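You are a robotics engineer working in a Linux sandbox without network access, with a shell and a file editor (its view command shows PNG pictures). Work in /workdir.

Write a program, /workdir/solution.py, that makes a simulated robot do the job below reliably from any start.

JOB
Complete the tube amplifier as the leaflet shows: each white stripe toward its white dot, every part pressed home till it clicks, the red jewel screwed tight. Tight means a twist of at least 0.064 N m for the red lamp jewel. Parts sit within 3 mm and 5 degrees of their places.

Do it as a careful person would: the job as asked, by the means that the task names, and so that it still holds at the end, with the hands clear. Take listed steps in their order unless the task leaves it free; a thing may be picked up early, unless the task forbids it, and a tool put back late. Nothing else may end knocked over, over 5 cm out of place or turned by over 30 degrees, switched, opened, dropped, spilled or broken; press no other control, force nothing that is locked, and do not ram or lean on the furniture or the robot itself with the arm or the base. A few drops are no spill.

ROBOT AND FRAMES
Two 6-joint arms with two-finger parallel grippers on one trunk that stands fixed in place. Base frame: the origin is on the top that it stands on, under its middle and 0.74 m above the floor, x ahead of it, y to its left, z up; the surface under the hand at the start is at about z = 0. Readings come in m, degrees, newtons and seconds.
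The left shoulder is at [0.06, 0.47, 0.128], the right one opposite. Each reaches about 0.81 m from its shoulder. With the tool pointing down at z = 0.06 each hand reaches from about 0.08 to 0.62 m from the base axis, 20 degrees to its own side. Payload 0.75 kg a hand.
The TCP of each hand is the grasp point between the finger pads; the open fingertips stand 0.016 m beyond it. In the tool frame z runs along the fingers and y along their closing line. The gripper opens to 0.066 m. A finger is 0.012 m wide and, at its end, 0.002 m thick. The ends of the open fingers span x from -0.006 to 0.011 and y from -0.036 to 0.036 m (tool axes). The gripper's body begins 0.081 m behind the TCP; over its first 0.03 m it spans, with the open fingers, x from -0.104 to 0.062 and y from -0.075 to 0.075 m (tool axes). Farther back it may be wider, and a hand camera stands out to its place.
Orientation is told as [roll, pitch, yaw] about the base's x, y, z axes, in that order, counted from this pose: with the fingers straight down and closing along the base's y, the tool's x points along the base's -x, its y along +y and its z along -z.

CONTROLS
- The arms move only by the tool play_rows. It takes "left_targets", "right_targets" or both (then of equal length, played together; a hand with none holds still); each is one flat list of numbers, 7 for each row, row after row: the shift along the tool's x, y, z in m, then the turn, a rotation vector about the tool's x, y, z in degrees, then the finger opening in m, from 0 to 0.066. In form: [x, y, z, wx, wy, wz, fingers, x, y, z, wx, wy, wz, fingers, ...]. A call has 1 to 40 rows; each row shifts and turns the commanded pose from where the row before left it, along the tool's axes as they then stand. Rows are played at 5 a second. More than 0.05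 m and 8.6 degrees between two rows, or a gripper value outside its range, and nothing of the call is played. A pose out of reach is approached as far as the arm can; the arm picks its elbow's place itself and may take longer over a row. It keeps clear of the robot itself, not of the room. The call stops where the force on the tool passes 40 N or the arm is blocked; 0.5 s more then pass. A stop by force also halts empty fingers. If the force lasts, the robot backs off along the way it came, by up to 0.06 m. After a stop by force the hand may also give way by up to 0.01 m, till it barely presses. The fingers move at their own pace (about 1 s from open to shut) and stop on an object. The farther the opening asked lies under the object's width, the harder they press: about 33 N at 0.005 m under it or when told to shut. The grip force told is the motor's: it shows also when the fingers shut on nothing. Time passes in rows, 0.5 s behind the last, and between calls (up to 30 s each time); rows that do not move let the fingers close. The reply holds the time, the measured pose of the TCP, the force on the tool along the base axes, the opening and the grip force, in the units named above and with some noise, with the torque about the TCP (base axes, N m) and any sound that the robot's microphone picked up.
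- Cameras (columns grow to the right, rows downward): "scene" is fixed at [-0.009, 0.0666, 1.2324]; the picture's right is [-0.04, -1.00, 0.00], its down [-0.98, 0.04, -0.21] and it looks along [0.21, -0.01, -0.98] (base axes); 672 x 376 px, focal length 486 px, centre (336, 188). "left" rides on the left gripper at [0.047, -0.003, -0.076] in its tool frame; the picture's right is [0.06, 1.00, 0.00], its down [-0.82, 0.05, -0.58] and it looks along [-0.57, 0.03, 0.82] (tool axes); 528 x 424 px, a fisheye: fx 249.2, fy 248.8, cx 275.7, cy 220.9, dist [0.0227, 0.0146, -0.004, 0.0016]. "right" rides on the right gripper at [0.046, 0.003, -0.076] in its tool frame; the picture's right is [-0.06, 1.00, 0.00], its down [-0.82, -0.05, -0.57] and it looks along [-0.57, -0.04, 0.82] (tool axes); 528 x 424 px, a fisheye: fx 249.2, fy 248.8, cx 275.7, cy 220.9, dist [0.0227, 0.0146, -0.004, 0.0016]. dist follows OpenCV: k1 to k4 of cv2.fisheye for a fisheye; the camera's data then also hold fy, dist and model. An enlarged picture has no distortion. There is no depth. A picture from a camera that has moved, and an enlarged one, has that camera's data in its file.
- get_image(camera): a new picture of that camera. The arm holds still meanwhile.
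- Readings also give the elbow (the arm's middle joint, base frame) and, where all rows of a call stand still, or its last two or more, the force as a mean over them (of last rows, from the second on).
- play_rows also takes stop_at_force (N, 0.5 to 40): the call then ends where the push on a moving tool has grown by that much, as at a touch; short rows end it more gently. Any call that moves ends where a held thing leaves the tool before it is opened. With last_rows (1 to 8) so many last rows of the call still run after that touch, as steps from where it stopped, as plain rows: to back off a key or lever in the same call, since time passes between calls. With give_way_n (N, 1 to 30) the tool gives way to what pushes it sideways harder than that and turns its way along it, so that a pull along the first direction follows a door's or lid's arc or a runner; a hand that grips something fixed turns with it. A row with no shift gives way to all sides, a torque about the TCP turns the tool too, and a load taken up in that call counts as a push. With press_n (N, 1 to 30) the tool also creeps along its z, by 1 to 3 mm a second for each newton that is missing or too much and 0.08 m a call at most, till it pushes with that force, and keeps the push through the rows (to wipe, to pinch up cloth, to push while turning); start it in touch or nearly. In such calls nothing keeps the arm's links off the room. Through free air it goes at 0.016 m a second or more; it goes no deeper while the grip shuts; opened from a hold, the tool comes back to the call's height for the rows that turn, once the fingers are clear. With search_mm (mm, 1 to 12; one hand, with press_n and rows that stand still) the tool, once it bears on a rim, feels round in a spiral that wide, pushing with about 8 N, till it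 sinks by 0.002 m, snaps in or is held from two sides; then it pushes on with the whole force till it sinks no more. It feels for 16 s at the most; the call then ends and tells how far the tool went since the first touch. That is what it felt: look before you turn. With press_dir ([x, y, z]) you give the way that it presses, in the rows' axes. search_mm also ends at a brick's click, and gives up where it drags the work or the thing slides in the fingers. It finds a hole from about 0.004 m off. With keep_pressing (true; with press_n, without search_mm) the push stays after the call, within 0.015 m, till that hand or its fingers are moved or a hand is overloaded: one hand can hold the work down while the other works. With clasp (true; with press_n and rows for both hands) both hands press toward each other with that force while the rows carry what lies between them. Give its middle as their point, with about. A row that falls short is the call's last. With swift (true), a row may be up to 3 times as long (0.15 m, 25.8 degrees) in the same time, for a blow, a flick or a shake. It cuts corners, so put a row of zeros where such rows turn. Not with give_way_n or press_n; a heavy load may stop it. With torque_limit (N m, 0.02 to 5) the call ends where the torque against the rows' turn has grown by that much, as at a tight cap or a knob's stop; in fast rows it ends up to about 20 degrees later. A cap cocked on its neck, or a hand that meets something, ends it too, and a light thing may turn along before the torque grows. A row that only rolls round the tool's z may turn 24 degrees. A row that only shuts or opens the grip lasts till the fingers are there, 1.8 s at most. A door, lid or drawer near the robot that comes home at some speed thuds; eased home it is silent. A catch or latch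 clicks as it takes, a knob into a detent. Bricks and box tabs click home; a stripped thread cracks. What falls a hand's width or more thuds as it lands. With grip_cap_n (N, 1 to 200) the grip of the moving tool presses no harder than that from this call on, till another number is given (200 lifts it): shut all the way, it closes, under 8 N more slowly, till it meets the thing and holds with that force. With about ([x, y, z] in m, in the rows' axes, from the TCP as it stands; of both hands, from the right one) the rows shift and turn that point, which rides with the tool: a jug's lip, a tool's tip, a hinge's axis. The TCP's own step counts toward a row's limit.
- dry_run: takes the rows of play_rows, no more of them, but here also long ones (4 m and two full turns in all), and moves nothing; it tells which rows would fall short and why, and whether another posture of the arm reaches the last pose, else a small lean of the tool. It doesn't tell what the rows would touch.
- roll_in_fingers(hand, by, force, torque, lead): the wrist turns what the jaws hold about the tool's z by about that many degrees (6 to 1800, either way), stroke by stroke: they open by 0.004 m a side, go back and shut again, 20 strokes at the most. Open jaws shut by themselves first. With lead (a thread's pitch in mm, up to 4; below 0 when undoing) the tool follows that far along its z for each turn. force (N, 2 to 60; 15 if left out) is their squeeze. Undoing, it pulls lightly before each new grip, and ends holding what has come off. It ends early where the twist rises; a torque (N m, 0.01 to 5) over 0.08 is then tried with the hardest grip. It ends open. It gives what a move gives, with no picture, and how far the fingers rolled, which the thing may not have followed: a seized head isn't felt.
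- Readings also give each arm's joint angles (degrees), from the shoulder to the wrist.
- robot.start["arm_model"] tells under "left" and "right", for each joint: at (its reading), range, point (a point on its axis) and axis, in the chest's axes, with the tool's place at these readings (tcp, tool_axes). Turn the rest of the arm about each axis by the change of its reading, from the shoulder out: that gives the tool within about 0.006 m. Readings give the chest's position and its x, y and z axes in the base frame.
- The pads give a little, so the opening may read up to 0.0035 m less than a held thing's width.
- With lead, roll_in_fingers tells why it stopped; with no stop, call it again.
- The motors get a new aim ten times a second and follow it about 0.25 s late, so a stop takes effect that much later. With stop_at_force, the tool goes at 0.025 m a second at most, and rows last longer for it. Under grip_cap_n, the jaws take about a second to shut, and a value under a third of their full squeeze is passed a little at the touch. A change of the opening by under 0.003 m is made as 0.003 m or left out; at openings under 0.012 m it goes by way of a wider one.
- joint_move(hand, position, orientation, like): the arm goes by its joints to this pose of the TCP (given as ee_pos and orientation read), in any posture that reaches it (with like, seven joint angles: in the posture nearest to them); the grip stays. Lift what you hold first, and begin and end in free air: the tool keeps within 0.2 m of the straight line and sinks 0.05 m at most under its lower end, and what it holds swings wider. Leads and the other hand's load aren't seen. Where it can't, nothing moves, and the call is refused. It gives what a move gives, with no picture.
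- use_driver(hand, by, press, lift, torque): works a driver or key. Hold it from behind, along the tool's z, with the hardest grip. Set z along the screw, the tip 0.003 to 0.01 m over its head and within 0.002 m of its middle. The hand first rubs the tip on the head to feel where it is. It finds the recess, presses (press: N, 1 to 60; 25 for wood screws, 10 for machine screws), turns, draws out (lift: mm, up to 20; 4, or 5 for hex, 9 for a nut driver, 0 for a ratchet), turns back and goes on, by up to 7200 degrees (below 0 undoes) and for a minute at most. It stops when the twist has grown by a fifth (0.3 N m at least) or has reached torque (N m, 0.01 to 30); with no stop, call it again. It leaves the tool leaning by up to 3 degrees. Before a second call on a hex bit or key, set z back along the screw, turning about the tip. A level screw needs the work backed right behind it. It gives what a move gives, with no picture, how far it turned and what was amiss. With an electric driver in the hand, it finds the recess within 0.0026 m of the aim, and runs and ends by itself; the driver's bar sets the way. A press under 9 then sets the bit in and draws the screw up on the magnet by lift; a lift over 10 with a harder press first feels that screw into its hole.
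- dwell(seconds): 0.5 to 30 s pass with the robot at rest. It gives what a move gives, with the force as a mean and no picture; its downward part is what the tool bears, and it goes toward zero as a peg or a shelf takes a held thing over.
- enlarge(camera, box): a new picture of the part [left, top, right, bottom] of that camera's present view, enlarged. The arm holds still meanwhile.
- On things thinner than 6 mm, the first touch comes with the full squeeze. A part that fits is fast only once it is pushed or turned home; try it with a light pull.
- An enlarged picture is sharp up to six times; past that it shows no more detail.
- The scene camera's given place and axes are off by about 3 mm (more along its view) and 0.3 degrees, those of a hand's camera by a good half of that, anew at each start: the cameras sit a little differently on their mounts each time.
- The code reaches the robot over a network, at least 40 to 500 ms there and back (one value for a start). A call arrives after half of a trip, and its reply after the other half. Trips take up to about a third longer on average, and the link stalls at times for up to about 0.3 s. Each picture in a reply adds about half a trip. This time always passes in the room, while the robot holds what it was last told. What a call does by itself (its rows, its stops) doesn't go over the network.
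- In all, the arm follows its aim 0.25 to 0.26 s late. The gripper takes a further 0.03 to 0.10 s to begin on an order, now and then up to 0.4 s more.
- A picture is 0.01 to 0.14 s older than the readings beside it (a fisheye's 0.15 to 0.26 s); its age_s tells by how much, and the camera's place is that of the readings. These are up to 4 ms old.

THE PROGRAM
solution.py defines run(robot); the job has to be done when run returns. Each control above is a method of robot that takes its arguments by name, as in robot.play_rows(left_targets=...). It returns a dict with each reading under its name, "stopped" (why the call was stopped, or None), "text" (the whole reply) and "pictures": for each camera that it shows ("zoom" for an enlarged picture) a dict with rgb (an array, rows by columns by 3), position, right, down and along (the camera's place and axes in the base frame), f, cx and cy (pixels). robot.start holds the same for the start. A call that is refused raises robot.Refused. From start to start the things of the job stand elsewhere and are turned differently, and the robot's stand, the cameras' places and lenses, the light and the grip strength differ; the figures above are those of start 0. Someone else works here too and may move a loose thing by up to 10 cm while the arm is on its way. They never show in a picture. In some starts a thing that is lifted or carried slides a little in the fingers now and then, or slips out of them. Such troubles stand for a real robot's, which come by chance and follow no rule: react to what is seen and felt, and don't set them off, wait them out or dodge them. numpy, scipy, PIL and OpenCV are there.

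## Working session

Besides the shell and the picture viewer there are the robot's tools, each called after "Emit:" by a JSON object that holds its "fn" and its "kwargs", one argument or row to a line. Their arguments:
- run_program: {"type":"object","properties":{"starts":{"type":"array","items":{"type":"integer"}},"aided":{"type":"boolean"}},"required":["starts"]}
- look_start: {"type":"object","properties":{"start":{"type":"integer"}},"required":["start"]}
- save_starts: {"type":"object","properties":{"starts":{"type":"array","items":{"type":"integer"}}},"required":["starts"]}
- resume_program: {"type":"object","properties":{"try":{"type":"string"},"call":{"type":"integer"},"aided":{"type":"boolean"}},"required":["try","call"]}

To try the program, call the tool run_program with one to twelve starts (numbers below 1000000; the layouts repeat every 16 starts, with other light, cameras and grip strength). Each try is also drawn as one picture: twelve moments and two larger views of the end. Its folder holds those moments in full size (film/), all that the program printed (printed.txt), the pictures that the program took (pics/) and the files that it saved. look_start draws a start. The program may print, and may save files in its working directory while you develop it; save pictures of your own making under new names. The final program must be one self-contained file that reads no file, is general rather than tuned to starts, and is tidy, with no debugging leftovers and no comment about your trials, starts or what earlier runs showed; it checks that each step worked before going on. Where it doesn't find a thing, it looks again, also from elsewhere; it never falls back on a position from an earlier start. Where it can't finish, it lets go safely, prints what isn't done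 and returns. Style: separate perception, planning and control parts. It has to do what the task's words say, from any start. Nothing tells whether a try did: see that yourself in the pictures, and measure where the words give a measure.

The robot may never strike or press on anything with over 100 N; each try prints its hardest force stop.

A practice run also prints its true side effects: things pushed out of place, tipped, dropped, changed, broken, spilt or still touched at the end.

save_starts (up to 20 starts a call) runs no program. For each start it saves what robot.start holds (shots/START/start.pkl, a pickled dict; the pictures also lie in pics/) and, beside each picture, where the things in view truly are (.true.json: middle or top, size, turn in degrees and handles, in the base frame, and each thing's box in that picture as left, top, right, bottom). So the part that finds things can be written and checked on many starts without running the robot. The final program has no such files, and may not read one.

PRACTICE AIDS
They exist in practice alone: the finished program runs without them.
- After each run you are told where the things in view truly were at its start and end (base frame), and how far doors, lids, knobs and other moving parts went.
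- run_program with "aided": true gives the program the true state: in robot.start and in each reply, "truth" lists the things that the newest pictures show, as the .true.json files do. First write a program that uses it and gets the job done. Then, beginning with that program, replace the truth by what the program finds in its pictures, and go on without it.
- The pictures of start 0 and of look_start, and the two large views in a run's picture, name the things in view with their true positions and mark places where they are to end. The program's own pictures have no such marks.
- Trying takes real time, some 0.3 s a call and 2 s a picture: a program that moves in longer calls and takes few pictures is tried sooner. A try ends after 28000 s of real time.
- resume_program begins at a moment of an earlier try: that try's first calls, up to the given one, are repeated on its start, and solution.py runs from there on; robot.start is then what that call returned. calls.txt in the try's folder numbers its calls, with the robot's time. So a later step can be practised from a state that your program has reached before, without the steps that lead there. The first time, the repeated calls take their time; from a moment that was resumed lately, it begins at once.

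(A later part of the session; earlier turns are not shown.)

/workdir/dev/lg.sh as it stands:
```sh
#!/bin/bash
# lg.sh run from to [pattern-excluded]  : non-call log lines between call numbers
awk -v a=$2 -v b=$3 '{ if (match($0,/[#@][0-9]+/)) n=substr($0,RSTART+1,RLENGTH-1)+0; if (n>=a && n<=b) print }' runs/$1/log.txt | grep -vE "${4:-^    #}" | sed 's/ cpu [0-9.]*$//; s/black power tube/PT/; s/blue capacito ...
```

```bash
cd /workdir; dev/lg.sh 019_start100 1356 1700 | grep -E "measure_held|confirm|BEAR 30|CLOSE_ON" | cut -c1-170 | head -40; python3 - <<'E'
import cv2,numpy as np,glob
fs=['1376','1391','1405','1424']
ims=[cv2.imread(f'/workdir/runs/019_start100/ov/{f}.jpg') for f in fs]
cv2.imwrite('/workdir/pics/a.png',np.vstack([np.hstack(ims[:3]),np.hstack([ims[3],ims[3]*0])]))
E
```

```text
  confirm@1360 KNOB r=True score [0.6] moved [0.2 0.4 -0.0] turn [0.1 -0.7 3.2] at [-194.3 -419.4 -0.0] axis [-0.7 -0.1] roll 162.2 known 1 stripes ['-0:1.12']
CLOSE_ON@1360 t1908 right tilt 0 at [-191.5 -419.3 19.0] q[ 64. -12. 148.  -5.  44.  62.]
  confirm@1376 KNOB r=True score [0.64] moved [0.9 0.1 -0.3] turn [-0.4 -0.1 -1.4] at [-212.5 -128.4 -0.8] axis [0.6 -1.1] roll -87.6 known 1 stripes ['0:1.06']
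CLOSE_ON@1376 t1938 left tilt 0 at [-209.4 -129.7 18.2] q[80. 32. 84.  1. 66. 60.]
  confirm@1391 KNOB r=True score [0.62] moved [1.1 0.9 -0.0] turn [-0.6 0.1 -8.0] at [-204.2 -136.9 0.2] axis [2.5 2.1] roll 136.4 known 1 stripes ['0:0.93']
CLOSE_ON@1391 t1961 left tilt 0 at [-205.8 -138.0 19.3] q[ 78.  31.  84.   4.  63. -68.]
  measure_held@1405 KNOB r=ok score [0.57 0.4 ] moved [0.3 2.2 -0.9] turn [-4.2 0.9 6.3] grip [0.2 -0.2 11.1] axis [-4.2 0.1] known 1 stripes ['-0:0.84', '0:0.00']
  BEAR 30 KNOB [0.6 0.4 1.3] [-3.0, 4.4, 35.8] {}
  measure_held@1424 KNOB r=ok score [0.54 0.36] moved [0.0 0.3 -0.4] turn [-0.8 0.2 0.3] grip [0.1 -0.4 11.6] axis [-5.0 0.1] known 1 stripes ['-0:0.94', '5:0.22']
  BEAR 30 KNOB [0.9 0.5 0.8] [-1.2, 3.9, 38.4] {}
  measure_held@1442 KNOB r=ok score [0.55 0.4 ] moved [-0.3 0.1 0.3] turn [0.2 -0.0 -0.1] grip [-0.2 0.1 11.3] axis [-4.8 -0.0] known 1 stripes ['-0:0.95', '4:0.06']
  BEAR 30 KNOB [0.6 0.6 1.1] [-1.6, 4.4, 35.9] {}
  measure_held@1461 KNOB r=ok score [0.52 0.35] moved [0.1 -0.4 -0.1] turn [-0.1 -0.1 -0.2] grip [-0.2 0.1 11.4] axis [-4.9 0.1] known 1 stripes ['0:0.95', '17:0.08']
  BEAR 30 KNOB [0.4 0.8 1.1] [-2.8, 5.4, 36.9] {}
  measure_held@1479 KNOB r=ok score [0.52 0.32] moved [0.1 -0.2 0.2] turn [-0.0 -0.0 -0.1] grip [-0.4 0.0 11.4] axis [-5.0 0.1] known 1 stripes ['-0:0.94', '-2:0.28']
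  BEAR 30 KNOB [0.6 0.5 1.3] [-2.2, 3.8, 37.3] {}
  measure_held@1498 KNOB r=ok score [0.54 0.4 ] moved [-0.1 -0.4 0.1] turn [-0.2 0.1 0.1] grip [0.0 0.1 11.3] axis [-5.2 0.1] known 1 stripes ['0:0.97', '20:0.02']
  BEAR 30 KNOB [0.6 0.1 1.0] [-2.5, 4.9, 35.1] {}
  measure_held@1516 KNOB r=ok score [0.53 0.35] moved [0.3 -0.1 0.8] turn [-0.2 0.0 0.0] grip [-0.2 0.0 11.6] axis [-5.3 -0.0] known 1 stripes ['0:0.95', '19:0.09']
  BEAR 30 KNOB [0.7 0.1 0.6] [-1.7, 4.0, 37.0] {}
  measure_held@1536 KNOB r=ok score [0.53 0.34] moved [0.1 -0.1 0.4] turn [-0.1 -0.1 -0.0] grip [-0.3 0.2 11.4] axis [-5.4 0.1] known 1 stripes ['0:0.97', '6:0.30']
  BEAR 30 KNOB [0.5 0.3 1.2] [-3.4, 5.7, 36.1] {}
  measure_held@1553 KNOB r=ok score [0.55 0.26] moved [0.3 0.2 -0.2] turn [0.5 -0.2 -0.9] grip [-0.5 0.5 12.4] axis [-4.8 0.1] known 1 stripes ['-0:0.97', '-133:0.09']
  BEAR 30 KNOB [-0.4 1.0 0.3] [-2.6, 4.5, 37.3] {}
  measure_held@1585 KNOB r=ok score [0.51 0.41] moved [0.4 -0.6 2.1] turn [-0.5 0.3 0.4] grip [-0.4 0.0 11.7] axis [-5.3 -0.1] known 1 stripes ['-0:0.99', '-174:0.02']
  BEAR 30 KNOB [0.9 -0.2 0.3] [-2.9, 4.9, 33.8] {}
  measure_held@1603 KNOB r=ok score [0.55 0.36] moved [-0.2 -0.8 1.2] turn [-0.5 -0.1 0.7] grip [-0.0 0.1 11.2] axis [-5.8 -0.0] known 1 stripes ['0:0.96', '3:0.23']
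  BEAR 30 KNOB [0.9 -0.4 1.3] [-0.1, 2.3, 35.8] {}
  measure_held@1623 KNOB r=ok score [0.54 0.33] moved [0.1 0.0 0.1] turn [-0.2 -0.0 -0.3] grip [-0.1 0.3 11.1] axis [-5.9 0.1] known 1 stripes ['-0:0.98', '7:0.14']
  BEAR 30 KNOB [0.5 -0.3 1.3] [-1.4, 3.4, 34.3] {}
  measure_held@1641 KNOB r=ok score [0.54 0.36] moved [0.3 -0.2 0.7] turn [-0.1 0.0 0.2] grip [-0.3 0.4 11.3] axis [-6.0 -0.0] known 1 stripes ['-0:1.01', '5:0.06']
  BEAR 30 KNOB [0.6 -0.2 1.3] [-1.0, 3.7, 35.2] {}
  measure_held@1659 KNOB r=ok score [0.52 0.38] moved [0.6 -0.6 0.6] turn [-0.2 0.0 -0.1] grip [-0.2 -0.1 11.3] axis [-6.1 -0.1] known 1 stripes ['0:0.98', '5:0.01']
  BEAR 30 KNOB [0.1 0.2 1.3] [-1.6, 3.0, 33.6] {}
```

View /workdir/pics/a.png

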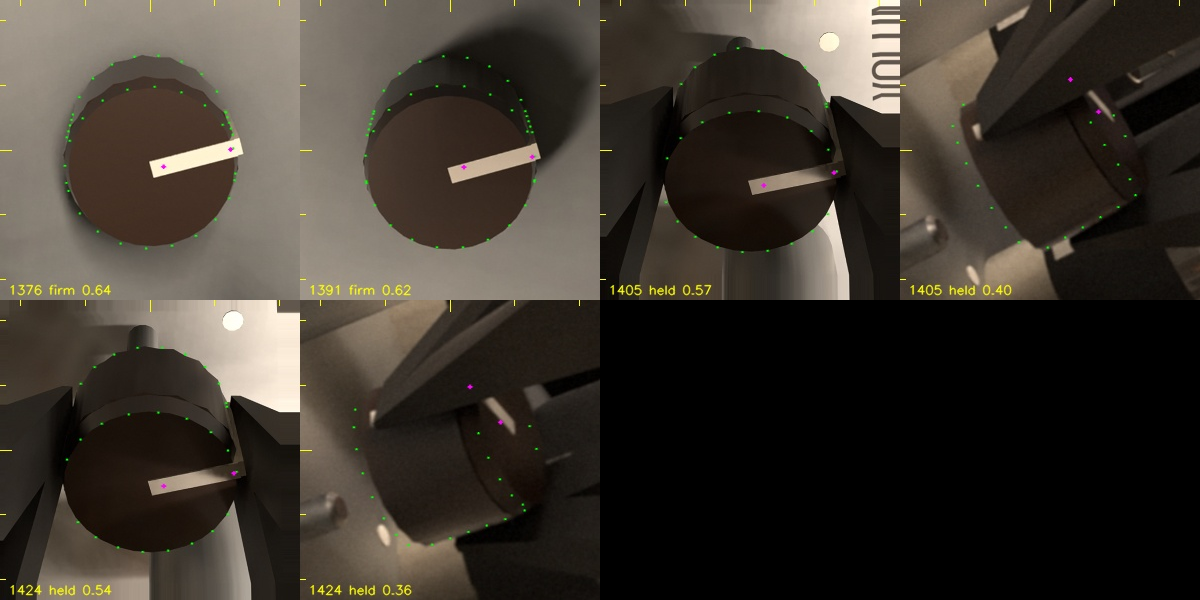

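```bash
cd /workdir/dev; cat ovd.py | head -40; cat > t31.py <<'E'
from ovd import *
import glob
V=[]
for f in sorted(glob.glob('/workdir/runs/01[4-9]*/ov/*.pkl')):
    D=pickle.load(open(f,'rb'))
    if D['kind']=='pointer knob': V.append((f,D['name']))
print([(f.split('runs/')[1][:-4],n[-4:]) for f,n in V])
E
python3 t31.py
```

```text
from data import *
def loadov(f):
    D=pickle.load(open(f,'rb')); V=[]
    for d,bl in D['views']:
        v=vload(dict(d,rgb=cv2.imdecode(d['rgb'],1))); v.blinds=[Solid(*b) for b in bl]; V.append(v)
    D['views']=V; D['kind']=KK[D['kind']]
    return D
def strength_overlay(v,k,pose,n=450,text=''):
    c=transform(pose,k.middle); half=max(k.height*0.62,2*k.radius*0.9)
    A=axes_from(c-v.eye,v.pose[:3,0]); im=centred(v,c,half,n)
    im=(255*(im/255.)**0.6).astype(np.uint8)
    pr=edge_profiles(k,pose,[v],np.linspace(-0.6,0.6,9)*MM)
    if pr is not None:
        l=(pr[0]-v.eye)@A; uv=(l[:,:2]/l[:,2:]*length(c-v.eye)+half)/2/half*n-.5
        for u,s in zip(uv,pr[2].max(1)):
            col=(0,255,0) if s>.5 else (255,255,0) if s>.2 else (255,0,0)
            cv2.circle(im,(int(u[0]*16),int(u[1]*16)),12,col,-1,cv2.LINE_AA,4)
    cv2.putText(im,text,(8,n-6),0,0.5,(0,255,255),1,cv2.LINE_AA)
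    return im
def save(ims,cols,f='/workdir/pics/a.png'):
    ims=ims+[np.zeros_like(ims[0])]*(-len(ims)%cols)
    cv2.imwrite(f,np.vstack([np.hstack(ims[i:i+cols]) for i in range(0,len(ims),cols)])[...,::-1])
[('016_start12/ov/0008', 'firm'), ('016_start12/ov/0041', 'firm'), ('016_start12/ov/0055', 'held'), ('017_start12/ov/0008', 'firm'), ('017_start12/ov/0041', 'firm'), ('017_start12/ov/0074', 'firm'), ('017_start12/ov/0107', 'firm'), ('018_start12/ov/0008', 'firm'), ('018_start12/ov/0023', 'held'), ('018_start12/ov/0030', 'held'), ('018_start12/ov/0040', 'held'), ('018_start12/ov/0047', 'held'), ('018_start12/ov/0054', 'held'), ('018_start12/ov/0061', 'held'), ('018_start12/ov/0068', 'held'), ('018_start12/ov/0082', 'rest'), ('019_start100/ov/1360', 'firm'), ('019_start100/ov/1376', 'firm'), ('019_start100/ov/1391', 'firm'), ('019_start100/ov/1405', 'held'), ('019_start100/ov/1424', 'held'), ('019_start100/ov/1442', 'held'), ('019_start100/ov/1461', 'held'), ('019_start100/ov/1479', 'held'), ('019_start100/ov/1498', 'held'), ('019_start100/ov/1516', 'held'), ('019_start100/ov/1536', 'held'), ('019_start100/ov/1553', 'held'), ('019_start100/ov/1585', 'held'), ('019_start100/ov/1603', 'held'), ('019_start100/ov/1623', 'held'), ('019_start100/ov/1641', 'held'), ('019_start100/ov/1659', 'held')]
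```

```bash
cd /workdir; ls; wc -l src/*
```

```text
data
dev
pics
runs
shots
solution.py
src
src_ctx4
start0
    30 src/s0_head.py
   188 src/s1_geometry.py
   129 src/s2_job.py
   128 src/s3_kinematics.py
   105 src/s3b_body.py
   179 src/s4_view.py
   246 src/s5_parts.py
   207 src/s5b_search.py
    64 src/s5c_obstacles.py
   401 src/s6_plan.py
   267 src/s7_arm.py
   170 src/s8_observe.py
   361 src/s9_steps.py
  2475 total
```

```bash
cd /workdir; cat src/s0_head.py src/s1_geometry.py src/s2_job.py
```

```text
"""Assemble the tube amplifier with two arms.

The file has four parts: the description of the job, perception, planning and control.
Places are given in the chassis frame: its origin is on the table under the middle of the
chassis, x points from the knobs to the transformers, y to the left and z up. Lengths are
in metres, joint angles in degrees and all other angles in radians.
"""
import re
from collections import Counter
from contextlib import suppress
from copy import copy
from dataclasses import dataclass, field, replace
from functools import cache, cached_property, lru_cache, partial

import cv2
import numpy as np
from scipy import ndimage
from scipy.linalg import block_diag
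from scipy.optimize import least_squares
from scipy.sparse.csgraph import dijkstra
from scipy.spatial import ConvexHull
from scipy.spatial.transform import Rotation

cv2.setNumThreads(1)


class Failed(Exception):
    """A step did not work; the message tells why."""


# ======================================================================================
# Geometry. Poses are 4 x 4 matrices; most helpers also take whole stacks of them.
# ======================================================================================

X_AXIS, Y_AXIS, UP = np.eye(3)
TOOL_DOWN = np.diag([-1.0, 1.0, -1.0])
MM = 0.001
rad = np.radians


def rot_about(axis, angle):
    i, j = (axis + 1) % 3, (axis + 2) % 3
    turn = np.zeros((*np.shape(angle), 3, 3))
    turn[..., axis, axis] = 1
    turn[..., i, i] = turn[..., j, j] = np.cos(angle)
    turn[..., j, i] = np.sin(angle)
    turn[..., i, j] = -turn[..., j, i]
    return turn


rot_x, rot_y, rot_z = (partial(rot_about, axis) for axis in range(3))


def rot(vector):
    return Rotation.from_rotvec(np.array(vector, float)).as_matrix()


def rot_vector(matrix):
    return Rotation.from_matrix(matrix).as_rotvec()


def turned(rotation, vector):
    return (rotation @ np.asarray(vector, float)[..., None])[..., 0]


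def frame(rotation=np.eye(3), position=(0, 0, 0)):
    position = np.asarray(position, float)
    pose = np.zeros((*np.broadcast_shapes(rotation.shape[:-2], position.shape[:-1]), 4, 4))
    pose[..., :3, :3], pose[..., :3, 3], pose[..., 3, 3] = rotation, position, 1
    return pose


def place(pose):
    return pose[..., :3, 3]


def axes(pose):
    return pose[..., :3, :3]


def pointing(pose):
    return pose[..., :3, 2]


def inverse(pose):
    back = np.swapaxes(axes(pose), -1, -2)
    return frame(back, -turned(back, place(pose)))


def transform(pose, points):
    """One point or a list of points, carried by one pose or by each of a stack."""
    points = np.asarray(points, float)
    if points.ndim == 1:
        return axes(pose) @ points + place(pose)
    return points @ np.swapaxes(axes(pose), -1, -2) + place(pose)[..., None, :]


def shifted(pose, shift):
    return frame(axes(pose), place(pose) + shift)


def backed_off(pose, distance):
    return shifted(pose, -distance * pointing(pose))


def nudged(pose, step, about):
    """The pose turned by step[:3] about a point and shifted by step[3:]."""
    turn = rot(step[:3])
    return frame(turn @ axes(pose), turn @ (place(pose) - about) + about + step[3:])


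def length(vector):
    return np.linalg.norm(vector, axis=-1)


def dot(a, b):
    return np.sum(a * b, -1)


def unit(vector):
    return vector / (length(vector)[..., None] + 1e-12)


def wrap(angle):
    return (angle + np.pi) % (2 * np.pi) - np.pi


def angle_between(a, b):
    return np.arccos(np.clip(dot(unit(a), unit(b)), -1, 1))


def axes_from(z_axis, x_hint):
    """Right-handed axes with the given z and an x as near to the hint as can be."""
    z = unit(np.asarray(z_axis, float))
    y = unit(np.cross(z, x_hint + np.array([1e-6, 2e-6, 3e-6])))
    return np.stack([np.cross(y, z), y, np.broadcast_to(z, y.shape)], -1)


def pose_gap(a, b):
    """Distance and angle between two poses."""
    cosine = (np.sum(axes(a) * axes(b), (-1, -2)) - 1) / 2
    return length(place(a) - place(b)), np.arccos(np.clip(cosine, -1, 1))


def straight_line(start, end, step, turn_step=rad(6)):
    """Poses from after the start up to the end, evenly spaced."""
    shift, turn = place(end) - place(start), rot_vector(axes(start).T @ axes(end))
    count = max(1, int(np.ceil(max(length(shift) / step, length(turn) / turn_step))))
    share = np.arange(1, count + 1)[:, None] / count
    return frame(axes(start) @ rot(turn * share), place(start) + shift * share)


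def level_directions(angles):
    return np.stack([np.cos(angles), np.sin(angles), np.zeros(np.shape(angles))], -1)


def circle(centre, radius, count):
    """Points of a level circle with their outward normals."""
    normals = level_directions(np.arange(count) * 2 * np.pi / count)
    return np.asarray(centre) + radius * normals, normals


def grid(*values):
    """Every combination of the given values, one in each row."""
    return np.stack(np.meshgrid(*values, indexing="ij"), -1).reshape(-1, len(values))


class Solid:
    """A convex body, given by its corners."""

    def __init__(self, corners, planes=None):
        self.corners = np.asarray(corners, float)
        self.planes = np.unique(ConvexHull(self.corners).equations.round(7), axis=0) if planes is None else planes
        self.low, self.high = self.corners.min(0), self.corners.max(0)

    @staticmethod
    def box(xs, ys, zs):
        return Solid(grid(xs, ys, zs))

    @staticmethod
    def turned_on_lathe(profile, at=(0, 0), sides=16):
        """The body round an upright axis with the given (height, radius) corners."""
        return Solid(np.concatenate([circle((*at, z), r, sides)[0] for z, r in profile]))

    @staticmethod
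    def around(points):
        """A body with 26 faces that holds all the points."""
        normals = unit(np.delete(grid(*[(-1, 0, 1)] * 3), 13, 0))
        return Solid(points, np.c_[normals, -(points @ normals.T).max(0)])

    def moved(self, pose):
        normals = self.planes[:, :3] @ axes(pose).T
        return Solid(transform(pose, self.corners), np.c_[normals, self.planes[:, 3] - normals @ place(pose)])

    def shrunk(self, margin):
        return Solid(self.corners, self.planes + [0, 0, 0, margin])

    def distance(self, points):
        """A lower bound of the points' distance; negative inside."""
        return (self.planes[:, :3] @ points.T + self.planes[:, 3:]).max(0)

    def hides(self, points, eye, margin=0.0):
        """Which points cannot be seen from the eye for this body, grown by the margin."""
        near = self.planes[:, :3] @ points.T + self.planes[:, 3:] - margin
        far = (self.planes[:, :3] @ eye + self.planes[:, 3] - margin)[:, None]
        crossing = near / np.where(near == far, 1e-12, near - far)
        enters = np.where(near > 0, np.where(far > 0, 2, crossing), 0).max(0)
        leaves = np.where((near <= 0) & (far > 0), crossing, 1).min(0)
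        return enters < leaves


def hidden(solids, points, eye, margin=0.0):
    out = np.zeros(len(points), bool)
    for solid in solids:
        out |= solid.hides(points, eye, margin)
    return out


# ======================================================================================
# The job: the kit and its parts, measured on the things themselves
# ======================================================================================

BOARD_TOP, DECK = 0.009, 0.057
BOARD_AREA, DECK_AREA = np.array([[-0.152, -0.42], [0.128, 0.42]]), np.array([[-0.105, -0.18], [0.105, 0.18]])
DECK_MIDDLE = np.array([0.0, 0.0, DECK])
CAPACITOR_SOCKETS = [(0.07, y) for y in (-0.011, -0.065)]
OCTAL_SOCKETS = [(-0.004, y) for y in (0.143, 0.077, 0.011, -0.055, -0.136)]
NOVAL_SOCKETS = [(-0.069, y) for y in (0.149, 0.095, 0.041)]
KNOB_SHAFTS = [(-0.066, y) for y in (-0.013, -0.059, -0.105)]
LAMP_POST = (-0.072, -0.157)
CAPACITOR_TOP, OCTAL_TOP, NOVAL_TOP = DECK + 0.012, DECK + 0.0127, DECK + 0.007
SHAFT_TOP, POST_TOP = DECK + 0.015, DECK + 0.0125
WHITE_DOTS = ([(-0.025, y) for _, y in OCTAL_SOCKETS] + [(-0.088, y) for _, y in NOVAL_SOCKETS]
              + [(-0.084, y) for _, y in KNOB_SHAFTS])


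def transformer(right, left, top):
    return Solid(np.r_[grid((0.055, 0.085), (right, left), (DECK, top)),
                       grid((0.042, 0.098), (right + 0.003, left - 0.003), (DECK, top - 0.008))])


def stubs(places, radius, top):
    return [Solid.turned_on_lathe([(0, radius), (top, radius)], at, sides=12) for at in places]


CHASSIS = [Solid.box(*DECK_AREA.T, (0, DECK)), transformer(0.11, 0.172, 0.119),
           transformer(0.034, 0.096, 0.119), transformer(-0.172, -0.1, 0.129)]
FITTINGS = (stubs(CAPACITOR_SOCKETS + OCTAL_SOCKETS, 0.016, OCTAL_TOP) + stubs(NOVAL_SOCKETS, 0.0115, NOVAL_TOP)
            + stubs(KNOB_SHAFTS, 0.003, SHAFT_TOP) + stubs([LAMP_POST], 0.005, POST_TOP))
BOARD = ([Solid.box(*BOARD_AREA.T, (-0.01, BOARD_TOP))]
         + stubs([(0.078, 0.246), (-0.012, 0.246), (-0.012, 0.316), (-0.012, 0.386), (-0.102, 0.386)], 0.02, 0.024)
         + stubs([(-0.102, 0.246), (-0.102, 0.316)], 0.016, 0.022)
         + stubs([(-0.117, y) for y in (-0.244, -0.314, -0.384)], 0.016, 0.018))


def within(area, points):
    return np.all((points[..., :2] > area[0]) & (points[..., :2] < area[1]), -1)


def ground_height(points):
    """The height of the table, the board or the deck under the points."""
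    return np.where(within(DECK_AREA, points), DECK, within(BOARD_AREA, points) * BOARD_TOP)


class Kind:
    """A kind of part: a body round its z axis, with z = 0 at the end that goes in first.

    Sizes are given in millimetres as (height, radius) pairs. `opaque` and `glass` are lists of
    convex outlines; `rims` are the circles that show as edges; `tints` name the colours of some
    stretches of the surface; `stripe` runs along the side that faces the part's x axis. The
    fingers may hold it between the two heights `holds`, where it is `width` wide.
    """

    def __init__(self, name, opaque, glass=(), *, rims, tints, holds, width, stripe=None, stands=False):
        self.name, self.holds, self.width, self.stands = name, np.array(holds) * MM, width * MM, stands
        self.outlines = [np.array(o) * MM for o in (*opaque, *glass)]
        self.solids = [Solid.turned_on_lathe(o, sides=24) for o in self.outlines]
        self.opaque, self.domed = self.solids[:len(opaque)], bool(glass)
        self.rims = np.array(rims) * MM
        self.tints = {tint: np.array(stretch) * MM for tint, stretch in tints.items()}
        self.stripe = None if stripe is None else np.array(stripe) * MM
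        self.height, self.radius = np.concatenate(self.outlines).max(0)
        self.middle, self.short = UP * self.height / 2, self.height < 0.03


OCTAL_BASE, OCTAL_STRIPE = [[(0, 2.8), (1.2, 4), (13, 4)], [(13, 16), (35, 16)]], [(14, 16.2), (33, 16.2)]
CAPACITOR = Kind("blue capacitor", [[(0, 5.1), (1, 6), (11, 6)], [(11, 16), (67, 16)]],
                 rims=[(0, 5.1), (11, 16), (18, 16.2), (20, 16.2), (58, 16.2), (60, 16.2), (67, 16), (67.2, 13.3)],
                 tints={"blue": [(23, 16), (55, 16)]}, holds=(19, 54), width=32)
POWER_TUBE = Kind("black power tube", OCTAL_BASE, [[(35, 14.5), (85, 14.5), (89, 13), (91.3, 10), (93, 4)]],
                  rims=[(13, 16), (35, 16), (45, 13.2), (77.5, 13.2)],
                  tints={"black": [(15, 16), (33, 16)]}, holds=(42, 76), width=29, stripe=OCTAL_STRIPE)
RECTIFIER = Kind("brown rectifier", OCTAL_BASE, [[(35, 17.5), (98, 17.5), (102.5, 15.6), (105.3, 12), (107, 5)]],
                 rims=[(13, 16), (35, 16), (47, 16), (88.5, 16)],
                 tints={"brown": [(15, 16), (33, 16)]}, holds=(43, 88), width=35, stripe=OCTAL_STRIPE)
SMALL_TUBE = Kind("small tube", [[(6.2, 10.3), (10.2, 10.3)]],
                  [[(10.2, 10.3), (50.5, 10.3), (53.5, 9), (55.3, 6.5), (56.5, 3)]],
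                  rims=[(6.2, 10.2), (10.2, 10.2), (17.5, 8.8), (44, 8.8)],
                  tints={"dusky": [(20, 3), (42, 3)], "cream": [(7.2, 10.3), (9.2, 10.3)]},
                  holds=(12, 42), width=20.6, stripe=[(11, 10.6), (28, 10.6)])
SHIELD = Kind("tube shield", [[(0, 13.5), (59.8, 13.5)], [(59.8, 13), (62, 13)]],
              rims=[(0, 13.5), (0, 11.5), (59.9, 13.2), (62, 13), (62, 5.9)],
              tints={"grey": [(4, 13.5), (58, 13.5), (62, 13), (62, 7)]}, holds=(8, 50), width=27, stands=True)
KNOB = Kind("pointer knob", [[(0, 12.9), (16, 12.9), (19.2, 12.4)]], rims=[(0, 12.9), (0, 3.5), (19.2, 12.4)],
            tints={"black": [(0, 6), (0, 12.9), (16, 12.9), (19.2, 12.4), (19.2, 4)]},
            holds=(9.5, 9.5), width=25.8, stripe=[(19.4, 12), (19.4, 2)], stands=True)
JEWEL = Kind("red jewel", [[(0, 10.2), (13, 10.2)], [(13, 8.5), (15.8, 8), (18.2, 6.6), (20.1, 4.6), (21.3, 2)]],
             rims=[(0, 10.2), (0, 6), (13, 10.2), (13, 8.5)], tints={"red": [(14, 8.5), (18.2, 6.6), (21.3, 2)]},
             holds=(9.5, 9.5), width=20.2, stands=True)


@dataclass(eq=False)
class Seat:
    """Where a part is at home. On its way down it passes `ledges`: pairs of the height over home at
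    which it may be caught and the height from which it is surely past. It is felt in with `touch`
    newtons, up to `play` to the side."""
    name: str
    kind: Kind
    pose: np.ndarray
    ledges: np.ndarray
    touch: float
    play: float

    @property
    def entry(self):
        return self.ledges[0, 0]


def seats(kind, places, above_deck, ledges, touch, play=2.0):
    """Seats from sizes in millimetres. Every white dot lies on the -x side of its seat."""
    return [Seat(f"{kind.name} {number}" if len(places) > 1 else kind.name, kind,
                 frame(rot_z(np.pi), (x, y, DECK + above_deck * MM)), np.array(ledges) * MM, touch, play * MM)
            for number, (x, y) in enumerate(places, 1)]


# In the leaflet's order.
SEATS = (seats(CAPACITOR, CAPACITOR_SOCKETS, 0.8, [(11.2, 8.5)], touch=9)
         + seats(POWER_TUBE, OCTAL_SOCKETS[:4], -0.7, [(13.4, 8.7)], touch=6)
         + seats(RECTIFIER, OCTAL_SOCKETS[4:], -0.7, [(13.4, 8.7)], touch=6)
         + seats(SMALL_TUBE, NOVAL_SOCKETS, 1.7, [(6.8, 3.6)], touch=5)
         + seats(SHIELD, NOVAL_SOCKETS, 0.0, [(58, 49), (7, 4)], touch=4, play=0.7)
         + seats(KNOB, KNOB_SHAFTS, -0.5, [(15.5, 9.5)], touch=7)
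         + seats(JEWEL, [LAMP_POST], 0.0, [(12.5, 6)], touch=4))
KIT = Counter(seat.kind for seat in SEATS)
JEWEL_TWIST = 0.064
```

```bash
cd /workdir; cat src/s7_arm.py
```

```text
# ======================================================================================
# Control: one arm
# ======================================================================================

COMPLIANCE = np.array([0.105, 0.105, 0.1, 0.7, 0.5, 0.7])  # degrees for each N m
FRICTION_LAG = np.array([0.27, 0.65, 0.45, 0.25, 0.3, 0.35])
NEAR_ENOUGH = np.array([0.025, 0.025, 0.03, 0.07, 0.05, 0.15])
LEAN_GAIN, CHASSIS_GUESS = 2.3, (0.35, 0.03)


class Lost(Failed):
    """A part is not where it was taken to be; `place` is where it was last."""

    def __init__(self, message, last_place):
        super().__init__(message)
        self.place = last_place


def sounds_in(reply):
    lines = [line for line in reply["text"].splitlines() if line.startswith("heard")]
    return re.findall(r"snap|pop|crack", " ".join(lines))


class Arm:
    """Moves one arm to true poses in spite of its sag, friction and joint errors."""

    def __init__(self, robot, name, readings, heard):
        self.robot, self.name, self.readings, self.heard = robot, name, readings, heard
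        shoulder = np.add(readings["arm_model"][name]["point"][1], readings["chest position"])
        mount = inverse(self.read_pose()) @ picture_pose(readings["pictures"][name])
        self.kin = Kinematics(name, shoulder, mount, CHASSIS_GUESS)
        self.lens = View(readings["pictures"][name], np.eye(4))
        self.trim, self.opening, self.held, self.grip = np.zeros(6), WIDE_OPEN, None, None
        self.command, self.adrift, self.at_rest = self.resting_command(), True, False

    # ---- state

    def value(self, key):
        return self.readings[f"{self.name}_{key}"]

    def read_pose(self):
        turn = Rotation.from_euler("xyz", self.value("orientation"), degrees=True).as_matrix()
        return frame(turn @ TOOL_DOWN, self.value("ee_pos"))

    def joints(self):
        coarse, fine = np.delete(self.value("joint angles"), 2), self.kin.backward(self.read_pose())
        return fine if np.abs(fine - coarse).max() < 0.5 else coarse

    def pose(self):
        return self.kin.correction(self.joints()) @ self.read_pose()

    def gap(self):
        return round(float(self.value("finger_gap")), 3)

    def grips(self, kind):
        return -4.5 * MM < self.gap() - kind.width < 3.5 * MM

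    def hold(self, part):
        """Note that the part, at its present pose, rides with the tool."""
        self.held, self.grip = part, inverse(self.pose()) @ part.pose

    def carried(self):
        self.held.pose = self.pose() @ self.grip
        return self.held

    def cargo(self):
        return part_balls(self.held.kind, self.grip) if self.held else np.zeros((0, 4))

    def balls(self):
        return np.r_[hand_balls(self.gap()), self.cargo()]

    def solids(self, loaded=True):
        return arm_solids(self.kin, self.joints(), self.gap()) + (self.carried().solids() if loaded and self.held else [])

    # ---- talking to the robot

    def call(self, control, **arguments):
        reply = getattr(self.robot, control)(**arguments)
        self.readings.update(reply)
        self.heard.update(sounds_in(reply))
        self.at_rest = False
        if reply["stopped"]:
            self.command, self.adrift = self.resting_command(), True
        if self.held and self.opening == 0 and self.gap() < 0.6 * self.held.kind.width:
            part, self.held = self.carried(), None
            raise Lost(f"the {part.kind.name} slipped out of the fingers", part.middle)
        return reply

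    def play(self, commands, **options):
        """Play commanded poses as rows."""
        for first in range(0, len(commands), 40):
            rows = []
            for command in commands[first:first + 40]:
                step = inverse(self.command) @ command
                rows += [*place(step), *np.degrees(rot_vector(axes(step))), self.opening]
                self.command = command
            reply = self.call("play_rows", **{self.name + "_targets": [float(v) for v in rows]}, **options)
            if reply["stopped"]:
                break
        return reply

    def anchor(self):
        """Make the commanded pose known exactly again."""
        command = self.resting_command()
        angles = Rotation.from_matrix(axes(command) @ TOOL_DOWN).as_euler("xyz", degrees=True)
        reply = self.call("joint_move", hand=self.name, position=place(command).tolist(),
                          orientation=angles.tolist(), like=np.insert(self.joints(), 2, 0).tolist())
        if not reply["stopped"]:
            self.command, self.adrift = command, False

    def set_fingers(self, opening):
        if opening != self.opening:
            self.opening = opening
            for _ in range(3):
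                self.play([self.command])
                if self.value("finger_force") > 5 if opening == 0 else abs(self.gap() - opening) < 0.0035:
                    break

    def limit_grip(self, force):
        self.play([self.command], grip_cap_n=force)

    # ---- moving

    def aim(self, joints):
        """The commanded joint angles at which the arm hangs at these readings."""
        return joints - COMPLIANCE * self.kin.gravity_torques(joints) + self.trim

    def resting_command(self):
        return self.kin.forward(self.aim(self.joints()))

    def commands_through(self, aims):
        """Commanded poses that lead through commanded joint angles, linear in the joints."""
        here, commands = self.kin.backward(self.command), []
        for goal in aims:
            count = int(np.abs(goal - here).max() / 20) + 1
            while True:
                poses = np.r_[[commands[-1] if commands else self.command],
                              self.kin.forward(np.linspace(here, goal, count + 1)[1:])]
                shifts, turns = pose_gap(poses[:-1], poses[1:])
                excess = max(shifts.max() / 0.045, turns.max() / rad(8.3))
                if excess <= 1:
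                    break
                count = max(count + 1, int(count * excess))
            here, commands = goal, commands + list(poses[1:])
        return commands

    def follow(self, waypoints, free=True, **options):
        """Go through joint readings, leading each joint by its friction. In free air, what is
        left over at the end corrects the next moves."""
        aims, reached = [], self.joints()
        for joints in waypoints:
            way = np.sign(joints - reached) * (np.abs(joints - reached) > NEAR_ENOUGH)
            aims.append(self.aim(joints) + FRICTION_LAG * way)
            reached = np.where(way, joints, reached)
        reply = self.play(self.commands_through(aims), **options)
        if reply["stopped"] and free:
            raise Failed(f"the {self.name} arm was stopped: {reply['stopped']}")
        if free:
            self.trim = np.clip(self.trim + 0.3 * np.abs(way) * (reached - self.joints()), -0.8, 0.8)
        return reply

    def glide(self, pose, step=0.012, free=True):
        """Go to a pose in a straight line."""
        joints = self.kin.joints_for(straight_line(self.pose(), pose, step))
        if self.kin.room(joints).min() < -4 or np.abs(np.diff(np.r_[[self.joints()], joints], axis=0)).max() > 40:
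            raise Failed(f"the {self.name} arm cannot go straight on")
        return self.follow(joints, free)

    def miss(self, pose):
        """How far the fingertips and the ends of the held part are from where this pose puts them."""
        points = np.r_[[[0, 0.015, FINGER_TIP], [0, -0.015, FINGER_TIP]], self.cargo()[:, :3]]
        return length(transform(self.pose(), points) - transform(pose, points)).max()

    def settle(self, pose, tolerance, tries=4):
        """Creep up on a nearby pose; every move ends a little differently."""
        for _ in range(tries):
            if self.miss(pose) > tolerance:
                self.glide(pose)

    def height_over(self, pose):
        return place(self.pose())[2] - place(pose)[2]

    def bear_down(self, pose, force):
        """Stay straight over a pose and lean downward with about this force."""
        joints = self.kin.joints_for(shifted(pose, UP * self.height_over(pose)))
        levers = place(self.kin.true_pose(joints + 0.01 * np.eye(6))) - place(self.kin.true_pose(joints))
        lead = -LEAN_GAIN * COMPLIANCE * force * levers[:, 2] / rad(0.01)
        aim = self.aim(joints) + lead + np.clip(lead, -FRICTION_LAG, FRICTION_LAG)
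        return self.play(self.commands_through(np.linspace(self.kin.backward(self.command), aim, 3)[1:]))

    def relax(self):
        """Stop bearing on anything."""
        self.play(self.commands_through([self.aim(self.joints())]))

    # ---- pictures

    def picture(self, box=None):
        if not self.at_rest:
            self.call("dwell", seconds=0.5)
            self.at_rest = True
        if box is None:
            picture = self.robot.get_image(camera=self.name)["pictures"][self.name]
        else:
            picture = self.robot.enlarge(camera=self.name, box=[int(v) for v in box])["pictures"]["zoom"]
        return View(picture, self.kin.camera_pose(self.joints(), picture_pose(picture)))

    def eye(self):
        return place(self.pose() @ self.kin.camera_in_tool())

    def close_up(self, points, margin=12):
        """An enlarged picture that takes in the given points."""
        pixels = self.lens.project(points, self.pose() @ self.kin.camera_in_tool())
        half = np.clip(np.ptp(pixels, axis=0).max() / 2 + margin, 44, 150)
        middle = np.clip((pixels.min(0) + pixels.max(0)) / 2, half, self.lens.size - half)
        return self.picture([*(middle - half), *(middle + half)])


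# ======================================================================================
# Control: both arms in the scene
# ======================================================================================

class Cell:
    """Takes the arms from place to place without touching anything."""

    def __init__(self, robot):
        readings, self.heard = dict(robot.start), Counter()
        self.robot, self.arms = robot, [Arm(robot, name, readings, self.heard) for name in SIDES]
        self.scene = Scene([TABLE] + CHASSIS + FITTINGS + BOARD)
        self.planner = Planner(self.scene, self.arms)
        self.other = self.planner.other

    def travel_to_joints(self, arm, goal):
        """Go to joint angles, with the other arm making way if need be."""
        for _ in range(3):
            if arm.adrift:
                with suppress(self.robot.Refused):
                    arm.anchor()
            route = self.planner.path(arm, goal)
            if route is None and not self.parked(self.other(arm)) and goal is not PARKED:
                self.park(self.other(arm))
                route = self.planner.path(arm, goal)
            if route is None:
                raise Failed(f"there is no free way for the {arm.name} arm")
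            arm.follow(np.repeat(route, 2, 0)[:-1])
            if np.abs(arm.joints() - goal).max() < 2.5:
                return
            arm.adrift = True
        raise Failed(f"the {arm.name} arm does not get to its place")

    def travel(self, arm, pose):
        self.travel_to_joints(arm, arm.kin.joints_for(pose))

    @staticmethod
    def parked(arm):
        return np.abs(arm.joints() - PARKED).max() < 3

    def park(self, arm):
        if not self.parked(arm):
            self.travel_to_joints(arm, PARKED)

    def make_way(self, arm, *poses):
        """Park the other arm if it stands near where this one is to go."""
        other = self.other(arm)
        if self.planner.gaps(arm, np.stack(poses)[None], arm.balls(), other.solids())[0] < 0.025:
            self.park(other)
```

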